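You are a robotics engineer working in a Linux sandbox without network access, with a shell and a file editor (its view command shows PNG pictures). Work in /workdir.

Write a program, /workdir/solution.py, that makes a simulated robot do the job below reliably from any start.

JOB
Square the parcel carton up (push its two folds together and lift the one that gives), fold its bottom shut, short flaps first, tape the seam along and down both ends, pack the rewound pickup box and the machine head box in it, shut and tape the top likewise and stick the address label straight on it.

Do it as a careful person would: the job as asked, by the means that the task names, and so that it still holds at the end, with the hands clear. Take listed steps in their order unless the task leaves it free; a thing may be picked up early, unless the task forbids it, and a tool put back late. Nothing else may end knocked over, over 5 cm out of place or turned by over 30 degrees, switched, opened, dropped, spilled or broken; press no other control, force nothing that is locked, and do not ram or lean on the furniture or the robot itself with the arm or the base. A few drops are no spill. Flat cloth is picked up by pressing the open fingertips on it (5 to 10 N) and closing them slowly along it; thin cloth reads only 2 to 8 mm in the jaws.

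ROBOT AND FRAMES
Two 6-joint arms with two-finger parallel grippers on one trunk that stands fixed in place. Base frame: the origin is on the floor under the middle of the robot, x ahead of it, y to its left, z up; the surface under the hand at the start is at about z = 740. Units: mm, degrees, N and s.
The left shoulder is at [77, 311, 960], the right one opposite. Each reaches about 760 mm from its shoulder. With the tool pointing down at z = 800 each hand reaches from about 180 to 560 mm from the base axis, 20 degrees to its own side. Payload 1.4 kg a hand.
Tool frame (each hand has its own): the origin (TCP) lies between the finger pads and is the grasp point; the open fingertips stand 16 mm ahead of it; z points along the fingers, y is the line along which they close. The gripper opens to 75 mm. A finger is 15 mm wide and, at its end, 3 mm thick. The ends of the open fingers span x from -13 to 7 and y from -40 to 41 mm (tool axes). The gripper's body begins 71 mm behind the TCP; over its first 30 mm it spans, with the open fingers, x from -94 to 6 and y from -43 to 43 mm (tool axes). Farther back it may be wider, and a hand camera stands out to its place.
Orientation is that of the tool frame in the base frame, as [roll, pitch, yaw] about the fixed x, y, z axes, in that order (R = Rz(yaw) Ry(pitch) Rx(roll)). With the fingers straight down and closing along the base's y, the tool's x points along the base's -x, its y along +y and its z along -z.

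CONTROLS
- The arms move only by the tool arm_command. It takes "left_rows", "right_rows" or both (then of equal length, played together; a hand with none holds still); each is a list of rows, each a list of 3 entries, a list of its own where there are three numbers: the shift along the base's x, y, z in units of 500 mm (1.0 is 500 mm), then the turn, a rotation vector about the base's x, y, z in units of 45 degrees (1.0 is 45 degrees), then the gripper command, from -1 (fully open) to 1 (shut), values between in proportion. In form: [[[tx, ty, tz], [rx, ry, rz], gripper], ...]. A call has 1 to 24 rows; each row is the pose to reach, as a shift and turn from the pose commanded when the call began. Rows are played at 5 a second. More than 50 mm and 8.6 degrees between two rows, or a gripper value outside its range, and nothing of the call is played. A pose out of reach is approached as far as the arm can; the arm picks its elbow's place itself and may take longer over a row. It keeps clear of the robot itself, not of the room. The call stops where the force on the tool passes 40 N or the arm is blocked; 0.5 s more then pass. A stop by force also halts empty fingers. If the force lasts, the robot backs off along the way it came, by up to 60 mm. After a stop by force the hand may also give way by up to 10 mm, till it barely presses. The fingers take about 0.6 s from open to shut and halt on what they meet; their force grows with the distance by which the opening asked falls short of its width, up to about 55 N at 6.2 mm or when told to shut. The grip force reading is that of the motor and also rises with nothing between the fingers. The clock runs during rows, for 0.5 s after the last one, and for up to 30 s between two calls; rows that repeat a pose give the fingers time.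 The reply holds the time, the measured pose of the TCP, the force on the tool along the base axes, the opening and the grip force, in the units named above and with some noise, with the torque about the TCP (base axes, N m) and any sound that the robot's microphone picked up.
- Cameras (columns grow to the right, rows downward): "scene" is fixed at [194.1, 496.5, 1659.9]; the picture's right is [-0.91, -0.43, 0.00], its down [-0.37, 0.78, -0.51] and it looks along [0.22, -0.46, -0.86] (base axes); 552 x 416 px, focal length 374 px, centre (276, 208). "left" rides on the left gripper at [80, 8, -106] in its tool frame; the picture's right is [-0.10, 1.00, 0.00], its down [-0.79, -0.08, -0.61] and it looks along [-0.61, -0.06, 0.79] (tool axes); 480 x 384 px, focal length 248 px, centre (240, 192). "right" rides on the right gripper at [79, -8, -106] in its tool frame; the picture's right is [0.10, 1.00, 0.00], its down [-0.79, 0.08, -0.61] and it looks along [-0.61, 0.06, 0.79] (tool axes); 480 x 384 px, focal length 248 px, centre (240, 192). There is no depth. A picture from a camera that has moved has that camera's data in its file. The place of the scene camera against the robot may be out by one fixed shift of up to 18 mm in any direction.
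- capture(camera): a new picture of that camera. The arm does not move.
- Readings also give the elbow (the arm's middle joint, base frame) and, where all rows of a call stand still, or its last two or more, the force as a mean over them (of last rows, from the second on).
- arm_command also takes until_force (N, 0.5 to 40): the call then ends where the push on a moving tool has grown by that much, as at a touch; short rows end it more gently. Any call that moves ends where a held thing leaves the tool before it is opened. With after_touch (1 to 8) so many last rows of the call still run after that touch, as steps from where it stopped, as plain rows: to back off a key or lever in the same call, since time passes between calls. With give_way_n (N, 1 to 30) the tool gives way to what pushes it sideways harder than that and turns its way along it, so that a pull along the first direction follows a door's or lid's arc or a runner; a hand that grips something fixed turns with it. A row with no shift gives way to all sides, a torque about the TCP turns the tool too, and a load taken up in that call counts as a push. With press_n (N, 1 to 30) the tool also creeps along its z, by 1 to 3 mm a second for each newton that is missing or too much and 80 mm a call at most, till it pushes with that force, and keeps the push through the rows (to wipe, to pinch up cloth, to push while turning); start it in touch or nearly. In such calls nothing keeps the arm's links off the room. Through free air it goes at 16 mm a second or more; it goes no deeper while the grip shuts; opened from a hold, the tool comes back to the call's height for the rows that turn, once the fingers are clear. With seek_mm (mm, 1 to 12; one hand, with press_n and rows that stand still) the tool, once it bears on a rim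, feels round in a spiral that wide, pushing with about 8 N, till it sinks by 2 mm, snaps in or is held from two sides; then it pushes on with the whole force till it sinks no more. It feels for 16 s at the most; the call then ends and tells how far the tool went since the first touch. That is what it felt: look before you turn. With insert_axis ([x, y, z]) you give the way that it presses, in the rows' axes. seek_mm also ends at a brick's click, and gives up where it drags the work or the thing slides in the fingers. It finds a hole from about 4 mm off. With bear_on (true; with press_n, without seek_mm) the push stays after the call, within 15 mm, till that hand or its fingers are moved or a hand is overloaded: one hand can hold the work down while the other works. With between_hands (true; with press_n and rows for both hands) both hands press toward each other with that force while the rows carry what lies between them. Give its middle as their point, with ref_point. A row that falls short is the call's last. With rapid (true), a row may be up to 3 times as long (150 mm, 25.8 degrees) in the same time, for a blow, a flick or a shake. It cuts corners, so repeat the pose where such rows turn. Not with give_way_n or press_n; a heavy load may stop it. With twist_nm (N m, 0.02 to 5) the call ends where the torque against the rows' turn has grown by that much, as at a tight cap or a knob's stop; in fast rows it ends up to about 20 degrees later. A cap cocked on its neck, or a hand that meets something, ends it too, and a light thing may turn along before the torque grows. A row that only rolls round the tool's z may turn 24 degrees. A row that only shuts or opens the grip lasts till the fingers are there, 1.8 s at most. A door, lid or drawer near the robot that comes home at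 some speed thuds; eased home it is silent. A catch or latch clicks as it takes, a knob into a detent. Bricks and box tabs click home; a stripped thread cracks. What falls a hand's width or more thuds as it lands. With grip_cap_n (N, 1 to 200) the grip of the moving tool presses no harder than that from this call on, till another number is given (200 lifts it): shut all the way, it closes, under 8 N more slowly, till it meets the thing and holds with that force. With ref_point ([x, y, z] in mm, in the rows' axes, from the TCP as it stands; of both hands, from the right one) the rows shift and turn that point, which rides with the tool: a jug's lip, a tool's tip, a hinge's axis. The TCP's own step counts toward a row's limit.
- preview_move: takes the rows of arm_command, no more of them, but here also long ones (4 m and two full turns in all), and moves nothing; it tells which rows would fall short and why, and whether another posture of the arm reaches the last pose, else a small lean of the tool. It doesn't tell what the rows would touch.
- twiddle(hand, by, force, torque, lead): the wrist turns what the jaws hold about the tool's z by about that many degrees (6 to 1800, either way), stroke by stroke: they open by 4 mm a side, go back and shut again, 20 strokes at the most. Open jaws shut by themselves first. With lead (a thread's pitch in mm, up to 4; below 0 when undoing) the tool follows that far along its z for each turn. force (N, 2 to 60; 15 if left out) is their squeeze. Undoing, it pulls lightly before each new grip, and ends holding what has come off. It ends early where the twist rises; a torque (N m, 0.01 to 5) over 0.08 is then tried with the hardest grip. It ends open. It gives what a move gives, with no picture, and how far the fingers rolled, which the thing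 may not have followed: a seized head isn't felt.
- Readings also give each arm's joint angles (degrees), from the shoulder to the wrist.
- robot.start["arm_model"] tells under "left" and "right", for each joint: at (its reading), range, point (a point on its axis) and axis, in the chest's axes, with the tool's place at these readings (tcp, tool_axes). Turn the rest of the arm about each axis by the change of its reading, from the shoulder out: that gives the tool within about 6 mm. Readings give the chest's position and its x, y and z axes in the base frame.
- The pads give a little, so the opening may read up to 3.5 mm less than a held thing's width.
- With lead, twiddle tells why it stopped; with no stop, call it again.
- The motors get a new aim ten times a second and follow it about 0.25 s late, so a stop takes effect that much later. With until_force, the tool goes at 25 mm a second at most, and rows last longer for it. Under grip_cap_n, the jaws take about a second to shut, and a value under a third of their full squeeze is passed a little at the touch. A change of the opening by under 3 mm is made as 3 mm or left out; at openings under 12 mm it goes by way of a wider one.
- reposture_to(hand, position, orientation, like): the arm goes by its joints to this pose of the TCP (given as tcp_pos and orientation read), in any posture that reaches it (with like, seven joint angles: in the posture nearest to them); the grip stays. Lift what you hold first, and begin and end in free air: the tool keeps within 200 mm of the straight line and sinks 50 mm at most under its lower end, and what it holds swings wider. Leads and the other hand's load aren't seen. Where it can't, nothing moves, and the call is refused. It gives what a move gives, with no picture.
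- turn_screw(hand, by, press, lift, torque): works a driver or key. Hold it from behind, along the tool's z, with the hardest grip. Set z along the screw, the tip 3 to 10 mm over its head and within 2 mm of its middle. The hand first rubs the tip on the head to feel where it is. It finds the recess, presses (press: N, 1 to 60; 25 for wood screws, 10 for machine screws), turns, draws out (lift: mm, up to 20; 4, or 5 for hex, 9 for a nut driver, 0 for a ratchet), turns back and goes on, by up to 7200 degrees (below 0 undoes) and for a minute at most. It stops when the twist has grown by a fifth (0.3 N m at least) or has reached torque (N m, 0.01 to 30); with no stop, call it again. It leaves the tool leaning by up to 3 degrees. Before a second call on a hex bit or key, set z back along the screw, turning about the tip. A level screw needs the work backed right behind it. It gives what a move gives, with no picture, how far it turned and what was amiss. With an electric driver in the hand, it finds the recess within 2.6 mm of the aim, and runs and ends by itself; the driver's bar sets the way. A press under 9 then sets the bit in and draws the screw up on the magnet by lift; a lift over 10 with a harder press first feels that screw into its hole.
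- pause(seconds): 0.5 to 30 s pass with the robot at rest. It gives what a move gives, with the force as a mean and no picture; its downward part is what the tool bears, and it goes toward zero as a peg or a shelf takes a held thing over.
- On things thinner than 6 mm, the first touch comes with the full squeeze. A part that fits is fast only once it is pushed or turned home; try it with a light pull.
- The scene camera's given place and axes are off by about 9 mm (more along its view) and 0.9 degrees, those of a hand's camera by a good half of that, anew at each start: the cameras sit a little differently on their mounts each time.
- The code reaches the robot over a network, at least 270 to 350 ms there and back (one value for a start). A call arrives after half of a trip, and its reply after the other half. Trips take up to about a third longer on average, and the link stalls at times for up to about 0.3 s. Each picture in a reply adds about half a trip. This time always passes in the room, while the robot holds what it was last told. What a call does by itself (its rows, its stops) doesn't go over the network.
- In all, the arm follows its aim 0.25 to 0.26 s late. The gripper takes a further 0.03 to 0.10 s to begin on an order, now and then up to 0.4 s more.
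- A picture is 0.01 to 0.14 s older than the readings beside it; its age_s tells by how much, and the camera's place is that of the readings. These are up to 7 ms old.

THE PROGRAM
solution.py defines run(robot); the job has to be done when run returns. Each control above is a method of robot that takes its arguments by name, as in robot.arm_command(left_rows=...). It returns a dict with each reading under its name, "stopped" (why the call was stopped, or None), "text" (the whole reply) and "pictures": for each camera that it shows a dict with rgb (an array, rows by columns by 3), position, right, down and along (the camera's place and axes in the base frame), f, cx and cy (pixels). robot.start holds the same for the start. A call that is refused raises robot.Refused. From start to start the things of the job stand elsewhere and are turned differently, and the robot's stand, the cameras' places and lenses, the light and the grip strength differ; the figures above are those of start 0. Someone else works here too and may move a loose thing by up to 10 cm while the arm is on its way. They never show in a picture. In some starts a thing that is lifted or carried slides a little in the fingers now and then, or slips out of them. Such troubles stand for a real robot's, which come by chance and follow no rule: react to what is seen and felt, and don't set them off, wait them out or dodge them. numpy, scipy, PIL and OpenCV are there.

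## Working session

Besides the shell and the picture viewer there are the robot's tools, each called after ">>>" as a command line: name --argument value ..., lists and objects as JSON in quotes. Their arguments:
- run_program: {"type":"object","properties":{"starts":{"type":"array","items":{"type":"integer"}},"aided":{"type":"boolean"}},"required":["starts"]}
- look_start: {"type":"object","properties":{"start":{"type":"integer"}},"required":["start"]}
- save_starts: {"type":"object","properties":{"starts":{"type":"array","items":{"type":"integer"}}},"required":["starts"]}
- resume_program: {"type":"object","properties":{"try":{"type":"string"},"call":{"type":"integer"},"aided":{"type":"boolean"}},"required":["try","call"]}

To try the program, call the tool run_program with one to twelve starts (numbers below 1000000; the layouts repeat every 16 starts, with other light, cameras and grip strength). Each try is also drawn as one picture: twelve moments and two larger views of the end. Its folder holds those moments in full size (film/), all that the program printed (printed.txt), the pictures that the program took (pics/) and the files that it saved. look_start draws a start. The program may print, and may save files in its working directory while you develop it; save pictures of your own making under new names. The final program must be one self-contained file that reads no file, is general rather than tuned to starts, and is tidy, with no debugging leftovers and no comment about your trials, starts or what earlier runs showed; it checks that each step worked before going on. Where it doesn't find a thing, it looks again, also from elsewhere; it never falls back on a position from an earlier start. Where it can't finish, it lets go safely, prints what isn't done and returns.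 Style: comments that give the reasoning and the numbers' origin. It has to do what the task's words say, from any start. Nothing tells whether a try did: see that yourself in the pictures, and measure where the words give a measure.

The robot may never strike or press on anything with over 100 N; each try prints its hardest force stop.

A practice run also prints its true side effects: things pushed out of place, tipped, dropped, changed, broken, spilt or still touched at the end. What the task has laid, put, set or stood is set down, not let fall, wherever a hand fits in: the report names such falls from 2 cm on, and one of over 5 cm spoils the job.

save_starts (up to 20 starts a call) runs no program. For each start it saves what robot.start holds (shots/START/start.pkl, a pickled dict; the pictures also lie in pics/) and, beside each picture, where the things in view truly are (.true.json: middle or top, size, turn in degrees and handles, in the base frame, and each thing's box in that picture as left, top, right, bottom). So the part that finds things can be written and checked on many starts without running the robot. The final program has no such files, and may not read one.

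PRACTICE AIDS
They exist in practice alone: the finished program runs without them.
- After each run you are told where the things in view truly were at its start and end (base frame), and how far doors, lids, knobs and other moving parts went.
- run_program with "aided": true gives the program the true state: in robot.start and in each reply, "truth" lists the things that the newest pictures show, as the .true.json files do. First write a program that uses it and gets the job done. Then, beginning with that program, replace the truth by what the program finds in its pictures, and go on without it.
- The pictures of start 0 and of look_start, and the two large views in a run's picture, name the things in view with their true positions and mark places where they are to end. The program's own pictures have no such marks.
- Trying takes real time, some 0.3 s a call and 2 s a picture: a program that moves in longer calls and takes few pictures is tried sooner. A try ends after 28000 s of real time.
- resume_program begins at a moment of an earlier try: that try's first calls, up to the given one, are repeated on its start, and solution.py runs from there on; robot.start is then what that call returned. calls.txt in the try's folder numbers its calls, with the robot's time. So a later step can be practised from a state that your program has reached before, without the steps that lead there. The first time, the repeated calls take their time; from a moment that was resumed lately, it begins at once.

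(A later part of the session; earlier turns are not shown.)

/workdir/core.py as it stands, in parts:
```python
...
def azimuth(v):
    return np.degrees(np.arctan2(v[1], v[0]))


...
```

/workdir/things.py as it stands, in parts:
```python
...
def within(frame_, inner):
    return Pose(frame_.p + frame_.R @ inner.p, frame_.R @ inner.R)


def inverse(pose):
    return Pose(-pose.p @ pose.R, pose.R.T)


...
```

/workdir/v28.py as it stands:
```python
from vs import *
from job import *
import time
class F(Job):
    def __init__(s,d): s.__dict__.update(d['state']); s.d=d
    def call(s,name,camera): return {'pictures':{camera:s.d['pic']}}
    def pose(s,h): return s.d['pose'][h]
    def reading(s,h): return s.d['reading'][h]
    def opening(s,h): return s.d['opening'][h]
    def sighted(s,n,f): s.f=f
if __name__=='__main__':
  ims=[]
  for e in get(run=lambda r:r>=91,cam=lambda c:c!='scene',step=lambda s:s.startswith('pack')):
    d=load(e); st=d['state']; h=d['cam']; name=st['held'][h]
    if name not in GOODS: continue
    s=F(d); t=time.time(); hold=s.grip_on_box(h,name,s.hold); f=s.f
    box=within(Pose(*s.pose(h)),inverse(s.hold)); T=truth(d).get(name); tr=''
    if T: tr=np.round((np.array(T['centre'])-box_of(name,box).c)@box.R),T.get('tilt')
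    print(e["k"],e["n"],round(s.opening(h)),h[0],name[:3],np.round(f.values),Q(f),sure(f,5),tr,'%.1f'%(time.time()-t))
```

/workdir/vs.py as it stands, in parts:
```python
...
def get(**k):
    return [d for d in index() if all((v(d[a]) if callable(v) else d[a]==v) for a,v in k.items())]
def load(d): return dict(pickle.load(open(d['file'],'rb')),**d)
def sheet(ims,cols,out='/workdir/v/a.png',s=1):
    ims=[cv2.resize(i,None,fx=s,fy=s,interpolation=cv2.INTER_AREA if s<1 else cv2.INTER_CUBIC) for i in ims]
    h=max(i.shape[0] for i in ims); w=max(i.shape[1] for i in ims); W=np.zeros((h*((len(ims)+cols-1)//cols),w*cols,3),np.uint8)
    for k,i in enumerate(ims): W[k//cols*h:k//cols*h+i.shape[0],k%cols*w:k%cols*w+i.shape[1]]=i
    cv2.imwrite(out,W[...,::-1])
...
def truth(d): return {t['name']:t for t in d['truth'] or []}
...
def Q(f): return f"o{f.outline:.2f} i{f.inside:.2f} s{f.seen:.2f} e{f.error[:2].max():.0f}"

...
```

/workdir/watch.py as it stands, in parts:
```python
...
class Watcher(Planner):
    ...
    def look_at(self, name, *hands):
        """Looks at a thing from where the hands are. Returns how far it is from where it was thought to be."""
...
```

```bash
cd /workdir; sed -n 655,1028p job.py
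```

```text
        self.things['carton'], self.holding, self.seam_held = [carton.block(CARD)], True, False

    # ------------------------------------------------------------ the tape gun

    def gun_way(self, gun, force=0 * Z):
        hand = within(gun, self.hold)
        return Way(*hand, 0, wrench(force, gun.p - hand.p))

    def held_gun(self):
        return within(Pose(*self.pose('right')), inverse(self.hold))

    def take_gun(self, grip):
        self.go('right', backed(Way(*within(self.gun, grip), 60), 60))
        self.confirm('gun', 'right')
        way = Way(*within(self.gun, grip), 60)
        self.move('right', backed(way, 60), backed(way, -3), step=15)
        self.grip('right', 0)
        hold = within(inverse(self.gun), Pose(*self.pose('right')))
        self.hold = Pose(V(hold.p[0], grip.p[1], hold.p[2]), grip.R)
        self.gun_home = self.gun_home or self.gun
        self.carry('right', 'gun', 22, GUN_BALLS, GUN_WEIGHT, GUN_MIDDLE)
        self.shift('right', Z * 35, step=10)
        self.note('gun taken')

    def carry(self, hand, name, width, balls, newtons, middle):
        """Checks the grip, and from now on allows for the thing's size and weight."""
        if not -6 < self.opening(hand) - width < 5:
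            self.lost.add(name)
            raise Trouble(f'the {hand} hand has missed the {name}')
        self.held[hand], self.load[hand] = name, (newtons, (middle - self.hold.p) @ self.hold.R)
        self.carries[hand] = (balls[:, :3] - self.hold.p) @ self.hold.R, balls[:, 3]
        self.things.pop(name, None)
        self.landmarks.pop(name, None)

    def unload(self, hand, pose):
        """Takes note that what the hand has carried now lies here."""
        name = self.held[hand]
        self.held[hand], self.load[hand], self.carries[hand] = None, (0.0, 0 * Z), None
        self.put(name, *pose.p[:2], azimuth(pose.R[:, 0]))
        del self.landmarks[name]

    def put_gun(self, gun):
        way = self.gun_way(gun)
        self.go('right', raised(way, 35))
        self.move('right', raised(way, 8), raised(way, -2), step=7)
        self.unload('right', gun)
        self.move('right', way, way)
        self.grip('right', 60)
        self.move('right', backed(way, 65, 60), step=20)
        self.look_at('gun', 'right')
        self.note('gun put')

    def rate_gun(self, grip, *places):
        ways = [Way(*within(gun, grip), 60) for gun in places]
        return self.rate('right', [ways + [backed(way, 60) for way in ways]], self.room('gun'))[0]

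    def move_gun(self, goal):
        self.take_gun(max([*CARRYING, TAPING], key=lambda grip: min(self.rate_gun(grip, self.gun, goal), 15)))
        self.put_gun(goal)

    def turn_gun(self):
        """The wrist can hold the gun to the seam only with the camera toward its nose, and can't
        take it like that as it lies. So the gun is first turned to lie across the arm."""
        carrying = next((grip for grip in CARRYING if ik('right', *within(self.gun, grip))[1] > 16), CARRYING[-1])
        handle, flat = within(self.gun, carrying).p, self.best_pushes('gun')[2]
        spare = [Box(self.spot, Rz(self.seam), (227, 157, 400)),
                 Box(flat.p + flat.R @ V(243, 0, 0), flat.R, (80, 200, 400))]

        def laid(dx, dy, yaw):
            return Pose(handle + V(dx, dy, 0) - Rz(yaw) @ carrying.p, Rz(yaw))

        def turning(*option):
            return [Way(*within(laid(*option), grip), 60) for grip in (carrying, TAPING)]

        def cost(dx, dy, yaw):
            gun = laid(dx, dy, yaw)
            balls = gun.p + GUN_BALLS[:, :3] @ gun.R.T
            return (np.hypot(dx, dy) / 40 + max(20 - clearance(balls, GUN_BALLS[:, 3], self.room('gun'), 0), 0) * 2
                    + max(80 - clearance(balls, GUN_BALLS[:, 3], spare, 0), 0)
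                    + max(self.edge + 15 - balls[0, 0], 0))

        options = grid(range(-100, 61, 20), range(-220, 61, 20), range(-20, 91, 10))
        self.gun_rest = laid(*self.plan('right', turning, options, self.room('gun'), cost=cost))
        self.take_gun(carrying)
        self.put_gun(self.gun_rest)

    def straddle(self, newtons, up=0, lean=0, opening=50):
        """The left hand, open, on both long flaps; when it leans, on the far one alone."""
        R = exp(self.carton.R[:, 0] * lean) @ tool(azimuth(-self.carton.R[:, 0]), 42)
        tip = V(0, -opening / 2 * np.sign(R[:, 1] @ self.carton.R[:, 1]), 16)
        way = at_tip(self.carton.top(60, -21, up), R, -Z * newtons, opening, tip)
        return way if lean else way._replace(push=wrench(-Z * newtons, R @ TIP))

    def tape(self):
        """Takes the gun, lays a strip and puts the gun down. A strip that breaks off is laid anew."""
        if not self.held['right']:
            self.take_gun(TAPING)
        if self.seam_held:
            self.go('right', self.gun_way(taping(self.carton, -170, 40, 80)))
            self.find('carton', ['left'])
            self.go('left', self.straddle(0, 35))
            self.move('left', self.straddle(0), self.straddle(16), step=10)
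        self.stretch = .1
        try:
            self.lay_strip()
        except Trouble:
            self.leave_seam()
            raise
        self.stretch, self.holding = .06, False
        self.taped += 1
        self.put_gun(self.gun_rest)

    def check_strip(self):
        """Where the tape doesn't show, a second strip is laid over the first."""
        self.find('carton')
        if min(self.strip_contrast(hand) for hand in HANDS) < .08 and self.relaid < 3:
            self.relaid, self.taped, self.holding = self.relaid + 1, self.taped - 1, True
            for hand in HANDS:
                self.park(hand, self.carton.c)
        self.checked = self.taped

    def leave_seam(self):
        """Drawn well away, the tape tears off."""
        gun = self.held_gun()
        along = (gun.p - self.carton.c) @ self.carton.R[:, 0]
        if self.opening('right') > 10:
            away = self.carton.R[:, 0] * np.sign(along) * 30 * (abs(along) > 105)
            self.move('right', Way(self.pose('right')[0] + away, push=FREE), step=15)
        if self.seam_held:
            self.move('left', Way(push=FREE))
            self.move('left', raised(self.want['left'], 30), step=15)
            self.park('left', self.carton.c)
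        if self.opening('right') > 10:
            self.shift('right', Z * max((self.carton.top(0, 0, 90) - gun.p)[2], 0), step=20)

    def lay_strip(self):
        """Up the right end, along the seam and down the left end, while the left hand holds the carton.
        The tape sticks under 5 N, and tears if the roller skips some 30 mm."""
        self.look_at('carton', 'left')
        carton, t = self.carton, self.carton.R[:, 0]
        side, end = cross(Z, t), HALF[0] + CARD / 2 + ROLLER
        aim = V(0, 0, 0)

        def at(along, up, tilt, force=0 * Z):
            gun = taping(carton, along, up, tilt)
            return self.gun_way(Pose(gun.p + aim, gun.R), force)

        def place():
            return (self.held_gun().p - aim - carton.top(0, 0)) @ carton.R

        def roll(*ways, astray=32):
            stopped = self.against('right', ways)
            self.note('roll', place(), self.exerted('right', -self.hold.p @ self.hold.R) @ carton.R)
            wanted = within(Pose(*self.want['right'][:2]), inverse(self.hold)).p
            if stopped or np.linalg.norm(self.held_gun().p - wanted) > astray or np.linalg.norm(aim) > 50:
                raise Trouble('the roller has left the seam')

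        def align():
            aside = self.tape_aside(self.held_gun())
            if aside is not None:
                aim[:] -= side * ((aside + aim) @ side)

        self.go('right', at(-end - 30, -55, 80))
        align()
        self.sounds = []
        roll(at(-end - 15, -55, 80))
        roll(at(-end, -55, 80), at(-end, -55, 80, t * 6.5))
        wall = t * (place()[0] + end)
        aim += wall
        roll(at(-end, -32, 80, t * 6.5 + Z))
        self.heard('snap')  # half way down a wall the tape may break off and start anew, on the bottom strip's end
        roll(at(-end, -18, 80, t * 6.5 + Z))
        if not self.heard('rip'):
            raise Trouble('the tape does not stick')
        # The roller may bear down only once it is over the corner.
        roll(at(-end, -8, 79, t * 5 + Z), at(-end, 3, 78, t * 3 + Z))
        while place()[0] < -end + 11:
            roll(at(-end + 6, ROLLER + 2, 76, t * 2), at(-end + 12, ROLLER + 1, 75, t * 1.5))
            aim += (t + Z) * 3 * (place()[0] < -end + 11)
        roll(at(-end + 15, ROLLER, 74, t - Z * 2), at(-end + 15, ROLLER, 74, t - Z * 6))
        aim += Z * (place()[2] - ROLLER) - wall * .7
        roll(at(-75, ROLLER, 72, t - Z * 5.5), at(-40, ROLLER, 70, t - Z * 5.5))
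        if not self.heard('rip'):
            raise Trouble('the tape does not stick')
        align()

        # The tape now holds the flaps, and the left hand makes way: it holds the carton down beside the seam.
        self.seam_held = True
        ahead = [at(along, up, tilt, force) for along, up, tilt, force in
                 [(-40, ROLLER, 70, -Z * 5), (20, ROLLER, 60, -Z * 5), (70, ROLLER, 48, -Z * 5), (100, ROLLER, 42, -Z * 4),
                  (end + 6, ROLLER, 41, t - Z * 4), (end, -55, 37, -t * 6), (end + 30, -58, 70, 0 * Z)]]
        guns = [box for way in ahead for box in gun_boxes(within(Pose(*way[:2]), inverse(self.hold)))]

        def pressing(along, off, az, tilt, roll):
            return [at_tip(carton.top(along, -off, up), tool(az, tilt, roll), -Z * 16 * (not up)) for up in (30, 0)]

        options = grid((0, 25, 50), (58,), range(-135, -59, 15), (35, 45, 55, 65), range(-120, 61, 30))
        option = self.plan('left', pressing, options, self.room('carton') + guns + grown(self.arm('right', *ahead), 8),
                           [carton.block(CARD)], lambda along, off, az, tilt, roll: along / 8 + tilt / 20, then=ahead)
        above, press = pressing(*option)
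        self.move('left', Way(push=FREE))
        self.move('left', raised(self.want['left'], 30), step=15)
        self.go('left', above)
        self.move('left', press._replace(push=FREE), press, step=10)
        self.note('held down')

        roll(*[at(along, ROLLER, tilt, t - Z * 5.5) for along, tilt in [(0, 64), (40, 55), (75, 47)]])
        roll(at(90, ROLLER, 43, t - Z * 4))
        # The far corner is felt for: there the roller drops, on an arc about the wrist. Pressed to
        # the wall before it touches, it would swing back up on that arc.
        aim += Z * (place()[2] - ROLLER)
        for along in np.arange(97, end + 30, 6):
            roll(*[at(along, ROLLER, 41, t - Z * 4)] * 2, astray=55)
            if place()[2] < ROLLER - 6:
                break
        aim += t * (along - 2 - (end - ROLLER))
        roll(at(end + 10, -13, 39), at(end - 2, -13, 38))
        for newtons in 1.5, 3, 6:
            roll(at(end - 2 * (newtons < 2), -13, 37, -t * newtons))
            aim += t * (place()[0] - end) - Z * max(place()[2] + 13, 0)
        roll(at(end, -32, 37, -t * 6 - Z))
        torn = self.heard('snap')
        roll(at(end, -44, 37, -t * 6 - Z), at(end, -52, 37, -t * 6), at(end, -52, 37, -t * 6))
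        self.heard('snap')
        # Raising the handle brings the blade down on the tape.
        for tilt in 46, 53, 60, 68:
            roll(at(end, -52, tilt, -t * 6))
            if self.heard('snap'):
                break
        roll(at(end, -52, tilt), at(end + 40, -52, tilt))
        if torn:
            raise Trouble('the tape has torn')
        self.move('left', Way(push=FREE))
        self.move('left', above, step=15)
        self.park('left', carton.c)
        self.move('right', at(end + 40, 60, tilt), at(0, 80, 75), step=25)
        self.note('taped')

    # ------------------------------------------------------------ packing

    def take_box(self, hand, name, grip):
        self.go(hand, self.taking(hand, self.goods[name], grip)[0])
        self.confirm(name, hand)
        self.move(hand, *self.taking(hand, self.goods[name], grip)[:2], step=12)
        self.grip(hand, GOODS[name][1] - 8)
        self.hold = box_grip(*grip[:4])  # a box that is taken aslant comes straight in the jaws
        corners = np.array(grid((-.5, .5), (-.5, .5), (-1, 0), (0,))) * (*GOODS[name], 0)
        self.carry(hand, name, GOODS[name][1], corners, BOX_WEIGHT, corners.mean(0)[:3])
        self.move(hand, Way(self.taking(hand, self.goods[name], grip)[2].p), step=15)
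        self.note('box taken')

    def put_box(self, hand, course, opening=75):
        """Lowers the box till it is felt to stand. Friction alone keeps the hand up to 5 mm off its aim."""
        ways = [Way(*within(box, self.hold), self.want[hand].opening, FREE) for box in course]
        way = ways[-1]
        self.go(hand, ways[0])
        self.move(hand, *ways[:-1], raised(way, 20), step=18)
        for depth in 13, 24, 35:
            self.move(hand, raised(way, -depth), step=6)
            self.note('box down')
            if self.error(hand)[0][2] > 8:
                break
        # It may have slid by 20 mm in the fingers; the other box is 35 mm high.
        height = self.pose(hand)[0][2] - way.p[2]
        if abs(height) > 26:
            self.move(hand, *ways[-2::-1], step=15)
            raise Trouble(f'the {self.held[hand]} does not come to stand')
        self.unload(hand, course[-1])
        self.move(hand, *[raised(way, min(height, 0) - 4)] * 2)
        self.grip(hand, opening)
        self.move(hand, raised(way, 30, opening), step=10)
        self.move(hand, *[w._replace(opening=opening) for w in ways[-2::-1]], step=20)
        self.note('box put')

    def taking(self, hand, box, grip):
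        """Over the box, at it, and lifted. Upward the reach gets shorter, so the hand draws in a little."""
        way = Way(*within(box, box_grip(*grip)), 75)
        inward = unit((BASE[hand] - way.p) * V(1, 1, 0))
        return [backed(way, 36), way, way._replace(p=way.p + Z * 28 + inward * 4)]

    def rate_taking(self, name, hand, grip, places=None):
        paths = [self.taking(hand, box, grip) for box in places or [self.goods[name]]]
        return np.minimum(self.rate(hand, paths, self.room(name, 'board'), self.things['board']), 20)

    def pack(self, name, off):
        """The two boxes go in side by side. The hand, 194 mm long with its camera, must keep between
        the short flaps; it may lean toward the middle, off the long wall."""
        size, self.things['carton'] = GOODS[name], self.card()
        boxes, turns = self.room('carton', *GOODS), grid((0, 180), range(-20, 9, 4))

        def course(hold, end, tip):
            P, radii = hand_points('right', 60)
            x = (hold.p + P @ hold.R.T)[:, 0]
            middle = (max(size[0] / 2, (x + radii).max()) + min(-size[0] / 2, (x - radii).min())) / 2
            return [Pose(self.carton.at(-middle * cos(end), off * k, size[2] + CARD + 5 - HALF[2] + up),
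                         self.carton.R @ exp(X * tip * k) @ Rz(end))
                    for up, k in [(184, .3), (125, .45), (62, 1), (0, 1)]]

        def packing(hold, *turn):
            return [Way(*within(box, hold), 60) for box in course(hold, *turn)]

        def ease(hand, grip):
            return max((self.rate_taking(name, hand, (*grip, aslant))[0] - abs(aslant) / 3, aslant)
                       for aslant in (0, -10, 10))

        room = {(hand, grip): self.rate(hand, [packing(box_grip(*grip), *turn) for turn in turns], boxes, self.card()).max()
                for hand, grip in grid(HANDS, PACKING_GRIPS)}
        packers = [packer for packer in room if room[packer] > min(max(room.values()), 6) - 3]
        if max(ease(*packer)[0] for packer in packers) < (0 if self.done[-1] == 'pack' and name in self.fetched else 9):
            self.fetched.add(name)
            return self.bring_near(name, packers)
        hand, grip = max(packers, key=lambda packer: min(ease(*packer)[0], 15) + room[packer] - packer[1][0] / 10)
        hold, end, tip = self.plan(hand, packing, [(box_grip(*grip), *turn) for turn in turns], boxes, self.card())
        score, aslant = ease(hand, grip)
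        self.planned(hand, ease, (*grip, aslant), score)
        self.park(OTHER[hand], self.carton.c, self.goods[name].p,
                  ways=packing(hold, end, tip)[:1] + self.taking(hand, self.goods[name], grip))
        self.take_box(hand, name, (*grip, aslant))
        # Over the carton the box will hide it from the hand's camera, and the arm from the other one.
        self.look_at('carton')
        self.things['carton'] = self.card()
        self.go(hand, packing(hold, end, tip)[0]._replace(opening=None))
        self.hold = self.grip_on_box(hand, name, self.hold)
        option = self.plan(hand, packing, [(self.hold, end, tip) for tip in range(-24, 17, 4)], boxes, self.card(),
                           lambda hold, end, tip: abs(tip) / 8)
        self.put_box(hand, course(*option), size[1] + 10)
        self.packed.append(name)
        del self.things[name]
        before = self.carton.c
        self.find('carton')
        if np.linalg.norm(self.carton.c - before) > 45:
            self.packed.remove(name)
            self.lost.add(name)
            raise Trouble(f'the {name} may have been put beside the carton')

    def bring_near(self, name, packers):
        """Sets a box down, on the table or the board, where one of these hands and grips can take it."""
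        size, board = GOODS[name], self.things['board'][0]
        places = np.random.default_rng(0).uniform((self.edge + 25, -220, 0), (680, 400, 360), (5000, 3))
        axes = Rotation.from_euler('z', places[:, 2:], degrees=True).as_matrix()

        def corners(scale):
            outline = np.array(grid((-.5, 0, .5), (-.5, .5), (0,))) * size * (*scale, 0)
            return (places * V(1, 1, 0) + Z * (TABLE + 6))[:, None] + outline @ np.swapaxes(axes, 1, 2)

        on_board = box_distance(corners((.6, .9)), board).max(1) < 0
        outside = corners((1.15, 1.8)) + Z * 14 * on_board[:, None, None]
        free = (clearance(outside, 0, self.room(name), 0) > 5) & (corners((.6, 1))[..., 0].min(1) > self.edge)
        places = [Pose(V(x, y, TABLE + size[2] + board.size[2] * up), R)
                  for (x, y, _), R, up in zip(places[free], axes[free], on_board[free])]
        then = np.max([self.rate_taking(name, *packer, places) for packer in packers], 0)
        good = np.flatnonzero(then > then.max() - 8)
        places, then = [places[i] for i in good], then[good]

        def first(hand, grip):
            lean, _, along, _, aslant = grip
            return self.rate_taking(name, hand, grip)[0], abs(lean) / 12 + abs(along) / 10 + abs(aslant) / 3

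        def best_place(hand, grip):
            score, cost = first(hand, grip)
            there = np.minimum(then, self.rate_taking(name, hand, grip[:4], places))
            merit = (min(score, there.max()) + there - cost
                     - [np.linalg.norm(box.p - self.goods[name].p) / 150 for box in places])
            return merit.max(), min(score, there[merit.argmax()]), merit.argmax(), hand, grip

        options = grid(HANDS, grid((-15, 0, 15, 28, 40, 50), (0,), (0, -25), (0, 180), (0, -12, 12)))
        options.sort(key=lambda option: -np.subtract(*first(*option)))
        _, score, place, hand, grip = max(best_place(*option) for option in options[:8])
        place = places[place]
        self.planned(hand, best_place, (*place.p, azimuth(place.R[:, 0]), *grip), score)
        self.park(OTHER[hand], self.goods[name].p, place.p, ways=self.taking(hand, place, grip))
        self.take_box(hand, name, grip)
        self.put_box(hand, [Pose(place.p + Z * 28, place.R), place])
        self.look_at(name, hand)
```

```bash
cd /workdir; sed -n '/== pack machine2/,$p' runs/094_start113/log.txt | cut -c1-200 | head -40; grep -E "^(spot|survey)" runs/094_start113/log.txt; tail -1 runs/094_start113/log.txt
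```

```text
== pack machine2 call 344 t740 real 1444 | bB=90 fB=90 fT=4 lB=90 lW=89 rB=90 in[357 -252 748] y-58 t90
   plan left best_place (320, 255, 775, 71, 0, 0, 0, 0, 0) 20
   see #349 machine head box 2v [470 191 36] err[-3 9 -0] o0.90 i0.82 s0.52
#352 t757 box taken l:e[-1 2 -4]F[0 0 1]o50 r:e[-0 1 -0]F[0 -0 0]o75 
#355 t766 box down l:e[1 0 16]F[2 -4 -16]o50 
#359 t772 box put l:e[-1 0 -0]F[0 -0 0]o75 
   see #361 machine head box 2v [321 251 71] err[-6 8 -1] o0.88 i0.77 s0.50
== pack machine2 call 361 t772 real 1508 | bB=90 fB=90 fT=4 lB=90 lW=89 rB=90 in[357 -252 748] y-58 t90
   plan right packing (180, -20) 6
   plan right ease (45, 0, 28, 0, 0) 20
   see #369 machine head box 2v [315 253 72] err[-12 10 -0] o0.85 i0.71 s0.37 e3
  TROUBLE the right hand has missed the machine head box @ pack:972 take_box:902 carry:683
== regroup2 call 371 t796 real 1555 | bB=90 fB=90 fT=4 lB=90 lW=89 rB=90 in[357 -252 748] y-58 t90
   see #382 machine head box 1v [322 253 72] err[-5 10 -0] o1.00 i0.92 s1.00
   see #387 carton 1v [351 -246 122 91 1 -3 3 1] err[-7 7 0 0 1 -2 2 -3] o0.83 i0.99 s0.96
== pack machine2 call 387 t817 real 1608 | bB=90 fB=90 fT=4 lB=90 lW=89 rB=90 in[357 -252 748] y-58 t90
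   plan right packing (180, -20) 5
   plan right ease (45, 0, 28, 0, 0) 20
   see #394 machine head box 2v [315 252 72] err[-12 9 -0] o0.83 i0.70 s0.37 e3
  TROUBLE the right hand has missed the machine head box @ pack:972 take_box:902 carry:683
== regroup2 call 396 t835 real 1647 | bB=90 fB=90 fT=4 lB=90 lW=89 rB=90 in[357 -252 748] y-58 t90
   see #407 machine head box 1v [322 253 72] err[-5 10 -0] o1.00 i0.93 s1.00
   see #412 carton 1v [351 -246 122 91 1 -3 3 2] err[-6 7 0 -0 1 -2 2 -2] o0.83 i0.99 s0.96
== pack machine2 call 412 t856 real 1697 | bB=90 fB=90 fT=4 lB=90 lW=89 rB=90 in[357 -252 748] y-58 t90
   plan right packing (180, -20) 5
   plan right ease (45, 0, 28, 0, 0) 20
   see #419 machine head box 2v [315 252 72] err[-12 9 -0] o0.81 i0.71 s0.37 e3
  TROUBLE the right hand has missed the machine head box @ pack:972 take_box:902 carry:683
== regroup2 call 421 t874 real 1738 | bB=90 fB=90 fT=4 lB=90 lW=89 rB=90 in[357 -252 748] y-58 t90
   see #432 machine head box 1v [322 253 72] err[-5 10 -0] o1.00 i0.92 s1.00
   see #437 carton 1v [351 -246 122 91 1 -3 3 2] err[-6 7 0 0 1 -2 2 -2] o0.81 i0.99 s0.96
== pack machine2 call 437 t896 real 1791 | bB=90 fB=90 fT=4 lB=90 lW=89 rB=90 in[357 -252 748] y-58 t90
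   plan right packing (180, -20) 5
   plan right ease (45, 0, 28, 0, 0) 20
   see #444 machine head box 2v [315 251 72] err[-12 8 -0] o0.85 i0.70 s0.37 e3
  TROUBLE the right hand has missed the machine head box @ pack:972 take_box:902 carry:683
== regroup2 call 446 t914 real 1835 | bB=90 fB=90 fT=4 lB=90 lW=89 rB=90 in[357 -252 748] y-58 t90
   see #457 machine head box 1v [322 253 72] err[-5 10 -0] o1.00 i0.92 s1.00
   see #462 carton 1v [352 -245 123 90 1 -3 2 7] err[-6 7 1 -1 1 -2 1 3] o0.79 i0.99 s0.96
== pack machine2 call 462 t936 real 1891 | bB=90 fB=90 fT=4 lB=90 lW=89 rB=90 in[357 -252 748] y-58 t90
spot [360 -240 740] edge 193
survey err carton[-6 7 0] gun[-5 7 1] feeder[-4 8 -0] rewound[-4 9 -0] machine[-4 10 -0]
bias [-0.3, 0.7, -0.0, 0.4, 2.5, 4.6, -3.7, -0.8, 0.3] [-0.4, 0.6, 0.3, 1.6, 2.5, -0.5, 2.8, 3.3, -0.7]
```

```bash
cd /workdir; export OMP_NUM_THREADS=1; sed -n '368,373p' runs/094_start113/calls.txt | cut -c1-400; python - <<'E'
from vs import *
ims=[]
for n in (368,369):
    d=pickle.load(open(f'runs/094_start113/rec/{n:04d}.pkl','rb')); ims.append(d['pic']['rgb']); print(n,d['cam'],np.round(d['pose']['right'][0]),np.round(d['state']['want']['right'].p),np.round(d['reading']['right'][0]), np.round(ik('right',*d['reading']['right'])[0]))
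    print({k:(t['centre'],t.get('tilt')) for k,t in truth(d).items() if 'machine' in k}, d['state']['goods'])
sheet(ims,2)
E
ls runs/094_start113/film
```

```text
368 791.1 s capture
369 791.6 s capture
370 794.0 s arm_command
371 795.9 s arm_command
372 796.9 s arm_command
373 798.4 s arm_command
368 scene [323. 251. 814.] [322. 254. 795.] [327. 254. 823.] [64. 55. 71.  7.  3. -5.]
{'machine head box': ([327.0, 243.0, 757.0], 0)} {'rewound pickup box': Pose(p=array([522.01740049, 117.59030591, 792.        ]), R=array([[ 0.81094719, -0.58511935,  0.        ],
       [ 0.58511935,  0.81094719,  0.        ],
       [ 0.        ,  0.        ,  1.        ]])), 'machine head box': Pose(p=array([320.73075422, 251.22074597, 775.        ]), R=array([[ 0.32176165, -0.9468207 ,  0.        ],
       [ 0.9468207 ,  0.32176165,  0.        ],
       [ 0.        ,  0.        ,  1.        ]]))}
369 right [323. 251. 814.] [322. 254. 795.] [327. 254. 823.] [64. 55. 71.  7.  3. -5.]
{'machine head box': ([327.0, 243.0, 757.0], 0)} {'rewound pickup box': Pose(p=array([522.01740049, 117.59030591, 792.        ]), R=array([[ 0.81094719, -0.58511935,  0.        ],
       [ 0.58511935,  0.81094719,  0.        ],
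       [ 0.        ,  0.        ,  1.        ]])), 'machine head box': Pose(p=array([320.73075422, 251.22074597, 775.        ]), R=array([[ 0.32176165, -0.9468207 ,  0.        ],
       [ 0.9468207 ,  0.32176165,  0.        ],
       [ 0.        ,  0.        ,  1.        ]]))}
00_0s.png
01_96s.png
02_234s.png
03_383s.png
04_474s.png
05_635s.png
06_741s.png
07_813s.png
08_857s.png
09_909s.png
10_976s.png
11_1015s.png
```

View /workdir/v/a.png

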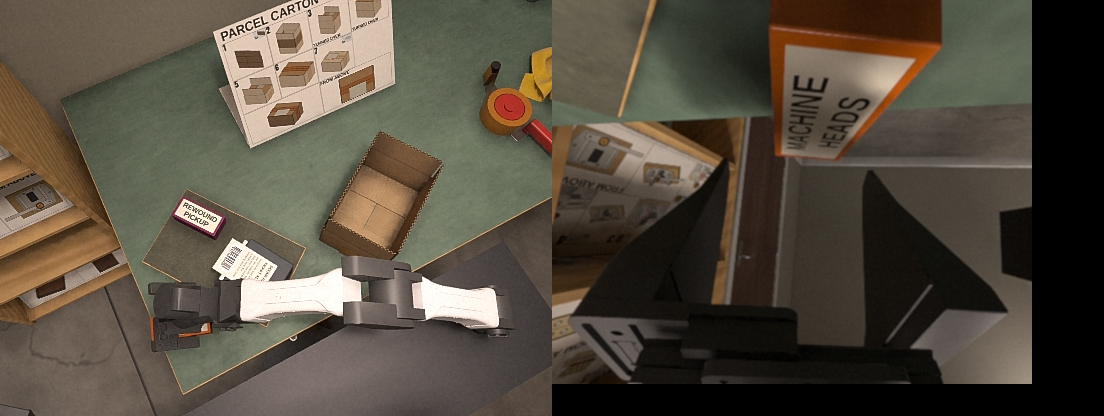

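```bash
cd /workdir; f=runs/094_start124/log.txt; grep -E "^(spot|survey|bias)" $f; sed -n '/== turn_gun1/,/== square_up/p' $f | cut -c1-170 | head -24; echo ...; sed -n '/== check_strip3/,$p' $f | cut -c1-170 | head -26
```

```text
spot [360 -250 740] edge 192
survey err carton[-8 0 -0] gun[-63 167 -86] feeder[-6 1 -0] rewound[-7 0 -1] machine[-7 -0 -1]
bias [-0.2, 0.2, 0.2, 3.3, 1.4, -5.0, 4.7, 3.4, 0.5] [-0.7, 0.2, -0.0, 1.5, 1.1, -0.9, -2.6, 1.1, -1.6]
== turn_gun1 call 26 t57 real 108 |  in[343 -240 818] y-90 t0
   plan right turning (-100, -20, 10) 10
   see #31 gun 2v [506 -514 94] err[-64 167 -86] o0.64 i0.58 s0.57 e15
  TROUBLE the right hand has missed the gun @ turn_gun:738 take_gun:675 carry:683
== regroup1 call 33 t78 real 145 |  in[343 -240 818] y-90 t0
   see #42 gun 1v [560 -678 -0] err[-10 -3 -0] o0.94 i0.88 s1.00 e3
   see #47 carton 1v [379 -317 90 2 0 0 -0 0] err[-8 -0 -0 0] o0.99 i0.99 s1.00
== move_gun1 call 47 t102 real 182 |  in[343 -240 818] y-90 t0
   see #50 gun 2v [560 -677 -0] err[-10 -2 -0] o0.68 i0.80 s0.83
#53 t115 gun taken l:e[0 1 -2]F[-0 -0 1]o75 r:e[1 -0 -2]F[-1 0 1]o22 
   see #60 gun 2v [601 -745 11] err[-11 -3 -0] o0.69 i0.75 s0.87
#60 t128 gun put r:e[-0 0 -7]F[-0 -0 2]o60 
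== square_up1 call 60 t128 real 227 |  in[343 -240 818] y-90 t0
...
== check_strip3 call 624 t1308 real 2723 | bB=90 bT=90 fB=90 fT=90 lB=90 lT=90 lW=90 rB=90 rT=90 in[373 -255 748] y-57 t90
   see #630 carton 1v [366 -261 124 91 90 90 90 90]  o0.90 i0.87 s1.00
   plan left viewing (6, 40, 270, 120) 92
#634 t1328 strip [69 70 68 68 54 53 54] [-65 -66 -64 -64 -51 -50 -51] [-33 -31 -32 -32 -23 -20 -20] l:e[1 2 3]F[-0 -2 -1]o0 r:e[2 1 0]F[-0 -0 0]o75 
   plan right viewing (64, 40, 270, 165) 38
#638 t1336 strip [70 68 69 67 4 1 4] [-66 -65 -65 -63 -3 1 3] [-33 -31 -30 -28 13 15 17] r:e[-0 1 1]F[0 0 -1]o0 
== move_gun3 call 638 t1336 real 2760 | bB=90 bT=90 fB=90 fT=90 lB=90 lT=90 lW=90 rB=90 rT=90 in[373 -255 748] y-57 t90
   see #642 gun 2v [603 -745 11] err[-10 -2 1] o0.79 i0.85 s0.76
  TROUBLE the right hand has missed the gun @ move_gun:712 take_gun:675 carry:683
== regroup3 call 644 t1352 real 2784 | bB=90 bT=90 fB=90 fT=90 lB=90 lT=90 lW=90 rB=90 rT=90 in[373 -255 748] y-57 t90
   see #653 gun 1v [609 -731 14] err[-11 -1 0] o0.92 i0.88 s1.00 e4
   see #658 carton 1v [366 -260 124 91 90 90 90 89]  o0.89 i0.87 s1.00
== move_gun3 call 658 t1376 real 2815 | bB=90 bT=90 fB=90 fT=90 lB=90 lT=90 lW=90 rB=90 rT=90 in[373 -255 748] y-57 t90
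   see #662 gun 2v [610 -731 14] err[-10 -1 0] o0.71 i0.83 s0.75
  TROUBLE the right hand has missed the gun @ move_gun:712 take_gun:675 carry:683
== regroup3 call 664 t1392 real 2834 | bB=90 bT=90 fB=90 fT=90 lB=90 lT=90 lW=90 rB=90 rT=90 in[373 -255 748] y-57 t90
   see #674 gun 1v [614 -720 17] err[-11 -2 -0] o0.94 i0.87 s1.00 e4
   see #679 carton 1v [366 -261 124 91 90 90 90 89]  o0.89 i0.87 s1.00
== move_gun3 call 679 t1414 real 2863 | bB=90 bT=90 fB=90 fT=90 lB=90 lT=90 lW=90 rB=90 rT=90 in[373 -255 748] y-57 t90
   see #683 gun 2v [615 -719 17] err[-9 -2 0] o0.77 i0.84 s0.75
  TROUBLE the right hand has missed the gun @ move_gun:712 take_gun:675 carry:683
== regroup3 call 685 t1430 real 2884 | bB=90 bT=90 fB=90 fT=90 lB=90 lT=90 lW=90 rB=90 rT=90 in[373 -255 748] y-57 t90
   see #695 gun 1v [619 -706 20] err[-11 -3 -1] o0.94 i0.87 s1.00 e4
   see #700 carton 1v [366 -261 124 91 90 90 90 89]  o0.89 i0.87 s1.00
== move_gun3 call 700 t1452 real 2916 | bB=90 bT=90 fB=90 fT=90 lB=90 lT=90 lW=90 rB=90 rT=90 in[373 -255 748] y-57 t90
   see #704 gun 2v [619 -703 21] err[-11 -1 0] o0.83 i0.85 s0.74
```

```bash
cd /workdir; f=runs/094_start115/log.txt; grep -E "^(spot|survey|bias)" $f; sed -n '/== pack machine2/,$p' $f | cut -c1-190 | head -56
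```

```text
spot [360 -120 740] edge 199
survey err carton[1 7 -0] gun[1 5 -0] feeder[2 7 0] rewound[2 6 0] machine[1 7 0]
bias [-0.4, 0.3, 0.1, 1.8, 1.7, 1.5, 7.9, 1.4, 0.1] [-0.2, -0.2, 0.0, -1.9, 0.9, 0.4, -8.2, 4.5, 0.3]
== pack machine2 call 322 t667 real 1345 | bB=90 fB=90 fT=4 lB=90 lW=90 rB=90 in[356 -130 748] y-51 t90
   plan left packing (180, 8) -1
   plan left ease (30, 0, 15, 0, 0) 20
   see #328 machine head box 2v [459 217 10] err[1 6 0] o0.73 i0.62 s0.44
#331 t682 box taken l:e[-3 1 -3]F[-0 -0 1]o50 r:e[1 1 1]F[-0 -0 -1]o74 
   see #332 carton 1v [357 -123 130 90 2 -1 1 10] err[1 7 1 -0 1 -1 -1 5] o0.83 i0.98 s1.00
   see #335 hold 1v [2 -0 3 -0 -0 -0]  o0.59 i0.92 s0.70
   plan left packing (180, 16) -1
#339 t700 box down l:e[4 -6 21]F[1 -3 -5]o50 
#343 t707 box put l:e[2 -1 4]F[-0 0 -1]o60 
   see #349 carton 1v [375 -108 136 90 2 -1 0 7] err[0 8 0 -0 1 -1 -1 5] o0.83 i0.97 s1.00
== pack rewound2 call 349 t717 real 1436 | bB=90 fB=90 lB=90 lW=90 rB=90 in[374 -115 748] y-44 t90
   plan left packing (180, 8) 6
   plan left ease (38, 0, 22, 0, 0) 20
   see #355 rewound pickup box 2v [442 306 10] err[1 6 0] o0.81 i0.67 s0.43
#358 t731 box taken l:e[-1 0 -2]F[-1 -0 1]o52 r:e[2 0 1]F[-0 -0 -1]o74 
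   see #359 carton 1v [375 -107 136 90 2 -1 1 7] err[0 8 0 -0 1 -1 -1 5] o0.84 i0.97 s1.00
   see #362 hold 1v [1 -0 3 -0 -0 0]  o0.83 i0.91 s0.70
   plan left packing (180, 16) 13
#366 t749 box down l:e[10 -14 49]F[4 -9 -12]o52 
  TROUBLE the rewound pickup box does not come to stand @ pack:980 put_box:921
== regroup2 call 367 t753 real 1512 | bB=90 fB=90 lB=90 lW=90 rB=90 in[374 -115 748] y-44 t90
#374 t768 box down l:e[9 -0 12]F[3 0 -6]o52 r:e[1 0 1]F[-0 -0 -1]o74 
#378 t774 box put l:e[-1 0 -0]F[0 0 -0]o75 
   see #383 carton 1v [375 -108 136 90 2 -1 0 7] err[0 8 0 -0 1 -1 -1 5] o0.81 i0.97 s1.00
== pack rewound2 call 383 t780 real 1578 | bB=90 fB=90 lB=90 lW=90 rB=90 in[374 -115 748] y-44 t90
   plan left packing (180, 8) 6
   plan left ease (38, 0, 22, 0, 0) 20
   see #389 rewound pickup box 2v [450 306 10] err[0 6 -0] o0.82 i0.71 s0.50
#392 t794 box taken l:e[-2 1 -3]F[-1 -0 2]o52 r:e[1 0 -0]F[-0 -0 0]o74 
   see #393 carton 1v [375 -107 136 90 2 -1 0 7] err[0 8 0 -0 1 -1 -1 5] o0.79 i0.97 s1.00
   see #396 hold 1v [-0 -0 2 -0 -0 -0]  o0.86 i0.93 s0.74
   plan left packing (180, 16) 13
#400 t812 box down l:e[9 -15 47]F[4 -9 -12]o52 
  TROUBLE the rewound pickup box does not come to stand @ pack:980 put_box:921
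== regroup2 call 401 t815 real 1672 | bB=90 fB=90 lB=90 lW=90 rB=90 in[374 -115 748] y-44 t90
#408 t831 box down l:e[4 -1 10]F[5 0 -8]o52 r:e[0 1 0]F[0 -0 -0]o74 
#412 t837 box put l:e[-1 -1 -2]F[-0 0 1]o75 
   see #417 carton 1v [375 -108 136 90 2 -1 1 7] err[0 8 0 -0 1 -1 -0 5] o0.83 i0.97 s1.00
== pack rewound2 call 417 t843 real 1744 | bB=90 fB=90 lB=90 lW=90 rB=90 in[374 -115 748] y-44 t90
   plan left packing (180, 8) 5
   plan left ease (38, 0, 22, 0, 0) 20
   see #423 rewound pickup box 2v [456 306 9] err[-0 7 0] o0.84 i0.68 s0.47
#426 t858 box taken l:e[2 2 -3]F[-3 -0 4]o52 r:e[1 0 0]F[0 -0 -0]o74 
   see #427 carton 1v [375 -108 136 90 2 -1 0 7] err[0 8 0 -0 1 -1 -1 5] o0.80 i0.97 s1.00
   see #430 hold 1v [1 -0 2 0 2 -0]  o0.89 i0.89 s0.68
   plan left packing (180, 16) 13
#434 t876 box down l:e[8 -12 50]F[4 -9 -13]o52 
  TROUBLE the rewound pickup box does not come to stand @ pack:980 put_box:921
== regroup2 call 435 t879 real 1849 | bB=90 fB=90 lB=90 lW=90 rB=90 in[374 -115 748] y-44 t90
#442 t895 box down l:e[11 1 12]F[2 0 -5]o52 r:e[0 -0 0]F[0 -0 -0]o74 
#446 t900 box put l:e[-2 -0 -2]F[0 0 0]o75 
   see #451 carton 1v [375 -108 136 90 2 -1 -0 7] err[0 8 0 -0 1 -1 -1 5] o0.83 i0.96 s1.00
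== pack rewound2 call 451 t906 real 1927 | bB=90 fB=90 lB=90 lW=90 rB=90 in[374 -115 748] y-44 t90
   plan left packing (180, 8) 6
   plan left ease (38, 0, 22, 0, 0) 20
```

```bash
cd /workdir; export OMP_NUM_THREADS=1; cat > v32.py <<'E'
import sys
from vs import *
ims=[]
for a in sys.argv[2:]:
    k,n=a.split(':'); d=pickle.load(open(f'runs/{k if "_" in k else "094_start"+k}/rec/{int(n):04d}.pkl','rb')); ims.append(d['pic']['rgb']); w=d['state']['want']
    print(a,d['cam'],*[f"{h[0]} p{np.round(d['pose'][h][0])} e{np.round(d['pose'][h][0]-w[h].p)} turn{np.round(log(d['pose'][h][1]@w[h].R.T))} q{np.round(ik(h,*d['reading'][h])[0])} o{d['opening'][h]:.0f}" for h in HANDS if h==d['cam'] or d['cam']=='scene'])
sheet(ims,int(sys.argv[1]))
E
python v32.py 3 124:30 124:31 124:50 124:641 124:642 124:662; ls runs/094_start124/film; head -30 runs/094_start124/log.txt | grep -B12 "^spot" | cut -c1-150
```

```text
124:30 scene l p[ 329.   95. 1003.] e[-0. 16. -2.] turn[1. 1. 5.] q[-58.   4. 104.  60.  25.  92.] o0 r p[ 417. -696.  789.] e[ 34. -61. -10.] turn[-13.  -2. -27.] q[ -49.   79.   17.   85.   16. -117.] o60
124:31 right r p[ 417. -696.  789.] e[ 34. -61. -10.] turn[-13.  -2. -27.] q[ -49.   79.   17.   85.   16. -117.] o60
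124:50 right r p[ 318. -643.  823.] e[ 0. -0.  2.] turn[-0. -0. -0.] q[-58.  32. 100.  28.  23. -53.] o60
124:641 scene l p[292. -96. 954.] e[1. 1. 3.] turn[ 0. -0.  0.] q[-48.  18. 102.  20. -25. -52.] o0 r p[ 361. -727.  826.] e[-0.  3.  4.] turn[ 0. -1.  0.] q[-53.  77.  14.  83.   8. -64.] o60
124:642 right r p[ 361. -727.  826.] e[-0.  3.  4.] turn[ 0. -1.  0.] q[-53.  77.  14.  83.   8. -64.] o60
124:662 right r p[ 362. -724.  822.] e[-4.  2.  1.] turn[-0.  0. -0.] q[-52.  74.  22.  79.   8. -66.] o60
00_0s.png
01_399s.png
02_648s.png
03_857s.png
04_995s.png
05_1100s.png
06_1171s.png
07_1321s.png
08_1387s.png
09_1463s.png
10_1501s.png
11_1529s.png
   plan left viewing (0, 60, 380, 75) 31
   see #12 rewound pickup box 1v [349 10 150] err[-72 33 19] o0.00 i0.00 s0.00 e40
   see #12 machine head box 1v [415 -134 70] err[-75 -170 -61] o0.00 i0.76 s0.14 e37
   plan left viewing (0, 80, 380, 300) 40
   see #17 gun 1v [288 -485 290] err[-282 196 -70] o0.00 i0.01 s0.00 e40
   plan right viewing (0, 80, 380, 60) 32
   see #21 gun 1v [363 -334 330] err[-207 347 -30] o0.00 i0.02 s0.08 e39
   plan right viewing (0, 80, 340, 60) 26
   see #26 rewound pickup box 1v [293 -139 0] err[-128 -116 49] o0.00 i0.00 s0.00 e40
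   see #26 machine head box 1v [293 -139 0] err[-197 -175 49] o0.00 i0.00 s0.00 e40
   see #26 gun 1v [567 -689 360] err[-3 -8 -0] o0.51 i0.54 s0.95 e5
spot [360 -250 740] edge 192
```

View /workdir/v/a.png

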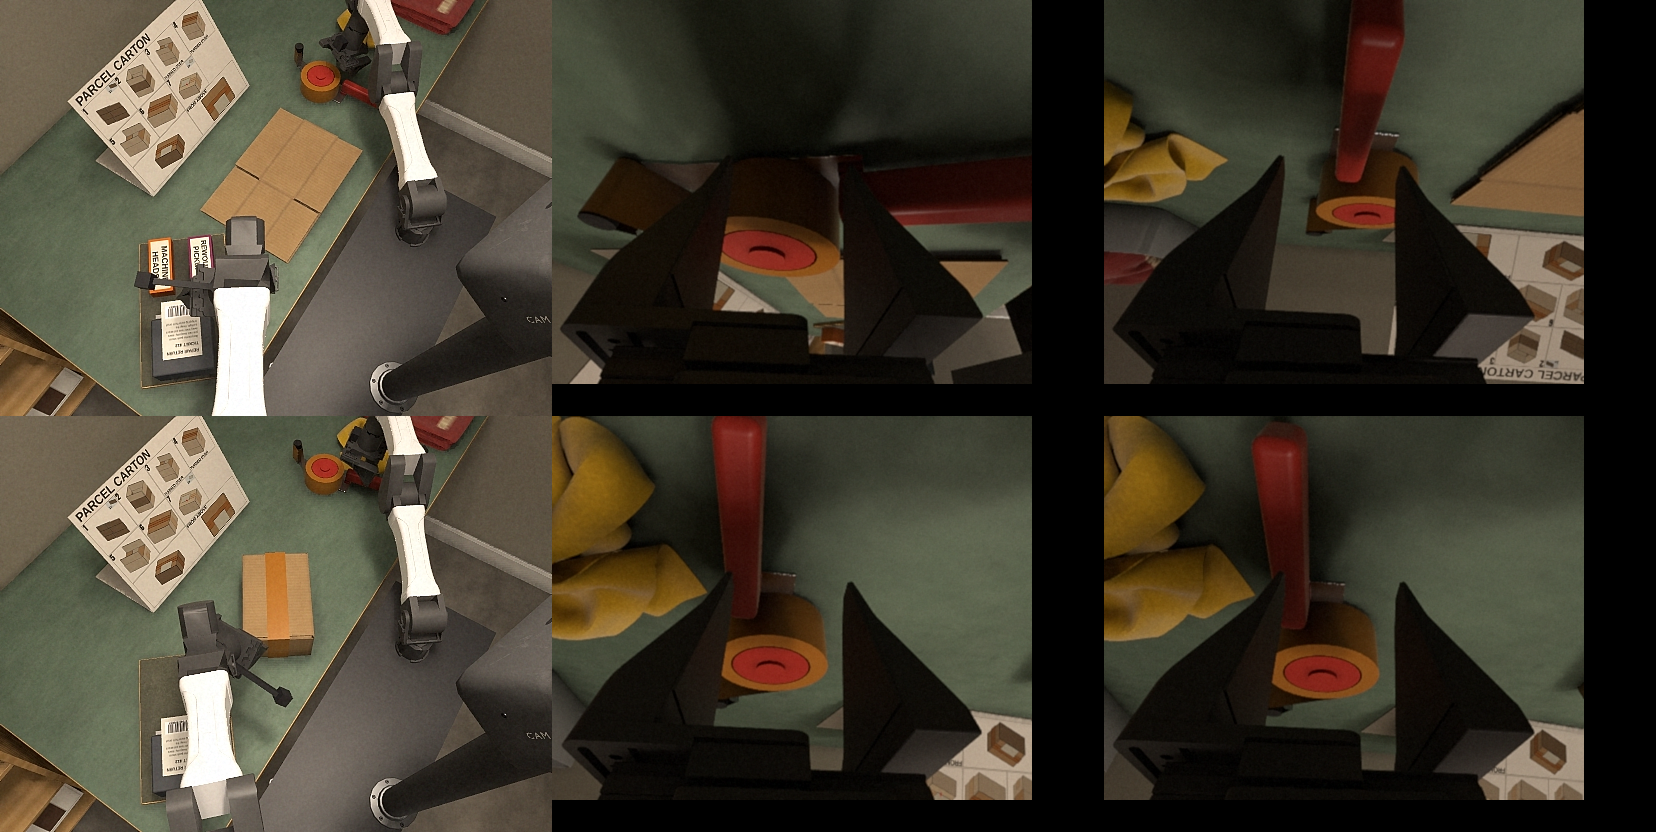

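```bash
cd /workdir; export OMP_NUM_THREADS=1; cat > v33.py <<'E'
from v28 import *
class G(F):
    def __init__(s,k,ns):
        s.ds={}
        for n in ns: d=pickle.load(open(f'runs/{k}/rec/{n:04d}.pkl','rb')); s.ds[d['cam']]=d
        F.__init__(s,d)
    def call(s,name,camera): return {'pictures':{camera:s.ds[camera]['pic']}}
if __name__=='__main__':
  np.set_printoptions(precision=1,suppress=True,linewidth=200)
  for ns in (49,50),(641,642),(661,662):
    s=G('094_start124',ns); b0=s.bias['right'].copy(); g0=s.gun; print('gun before',g0.p,azimuth(g0.R[:,0])); s.look_at('gun','right'); v=s.f.views[1]
    print(ns,s.f.values,Q(s.f),'dfix',v.fix-v.usual,'maha',(v.fix-v.usual)@v.trust@(v.fix-v.usual),'dbias',(s.bias['right']-b0)[:9])
    P=Pose(*s.d['pose']['right']); h=within(inverse(s.gun),P); print(' hand in gun',h.p,'z',h.R[:,2],'y',h.R[:,1], 'home',s.gun_home and (s.gun_home.p,azimuth(s.gun_home.R[:,0])))
    t=truth(s.d).get('red tape gun'); print(' ',t and {k:v for k,v in t.items() if k!='box'})
E
python v33.py
```

```text
gun before [ 560.  -678.1  769. ] -0.24313254889844158
(49, 50) [ 559.5 -677.4   -0.1] o0.68 i0.80 s0.83 e2 dfix [ 1.4 -5.5  2.  -0.7 -0.1 -0.3] maha 2.374614871495661 dbias [-0.1  0.  -0.1 -0.1 -0.2 -0.2 -0.7 -2.1  0. ]
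 hand in gun [-241.2   34.2   54.2] z [ 0.5 -0.  -0.9] y [ 0.  1. -0.] home (array([ 506.4, -514. ,  769. ]), np.float64(94.05579744806668))
  {'name': 'red tape gun', 'centre': [428.0, -624.0, 769.0], 'size': [307.0, 125.0, 58.0], 'yaw': 0.0, 'tilt': 0, 'foot_top_z': [740.0, 798.0], 'handles': [[335.0, -642.0, 769.0]]}
gun before [ 602.5 -742.8  769. ] 11.137376791806178
(641, 642) [ 603.  -745.    10.6] o0.79 i0.85 s0.76 e3 dfix [-0.8  0.7 -0.4  0.4  0.2  0.1] maha 0.8417148880759066 dbias [-0.   0.  -0.   0.1  0.  -0.  -0.   0.1 -0.1]
 hand in gun [-234.7   62.4   57.5] z [ 0.2  0.  -1. ] y [-0.  1.  0.] home (array([ 506.4, -514. ,  769. ]), np.float64(94.05579744806668))
  {'name': 'red tape gun', 'centre': [464.0, -717.0, 769.0], 'size': [307.0, 125.0, 58.0], 'yaw': 10.0, 'tilt': 0, 'foot_top_z': [740.0, 798.0], 'handles': [[375.0, -751.0, 769.0]]}
gun before [ 608.6 -731.   769. ] 14.131181754569893
(661, 662) [ 609.6 -730.7   14.4] o0.71 i0.83 s0.75 e3 dfix [-0.8  0.  -0.6 -0.   0.3  0. ] maha 0.5028134498887784 dbias [-0.   0.  -0.   0.  -0.  -0.  -0.1  0.1  0. ]
 hand in gun [-238.6   67.5   53.4] z [ 0.2 -0.  -1. ] y [ 0.  1. -0.] home (array([ 506.4, -514. ,  769. ]), np.float64(94.05579744806668))
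  {'name': 'red tape gun', 'centre': [469.0, -714.0, 769.0], 'size': [307.0, 125.0, 58.0], 'yaw': 14.0, 'tilt': 0, 'foot_top_z': [740.0, 798.0], 'handles': [[383.0, -754.0, 769.0]]}
```

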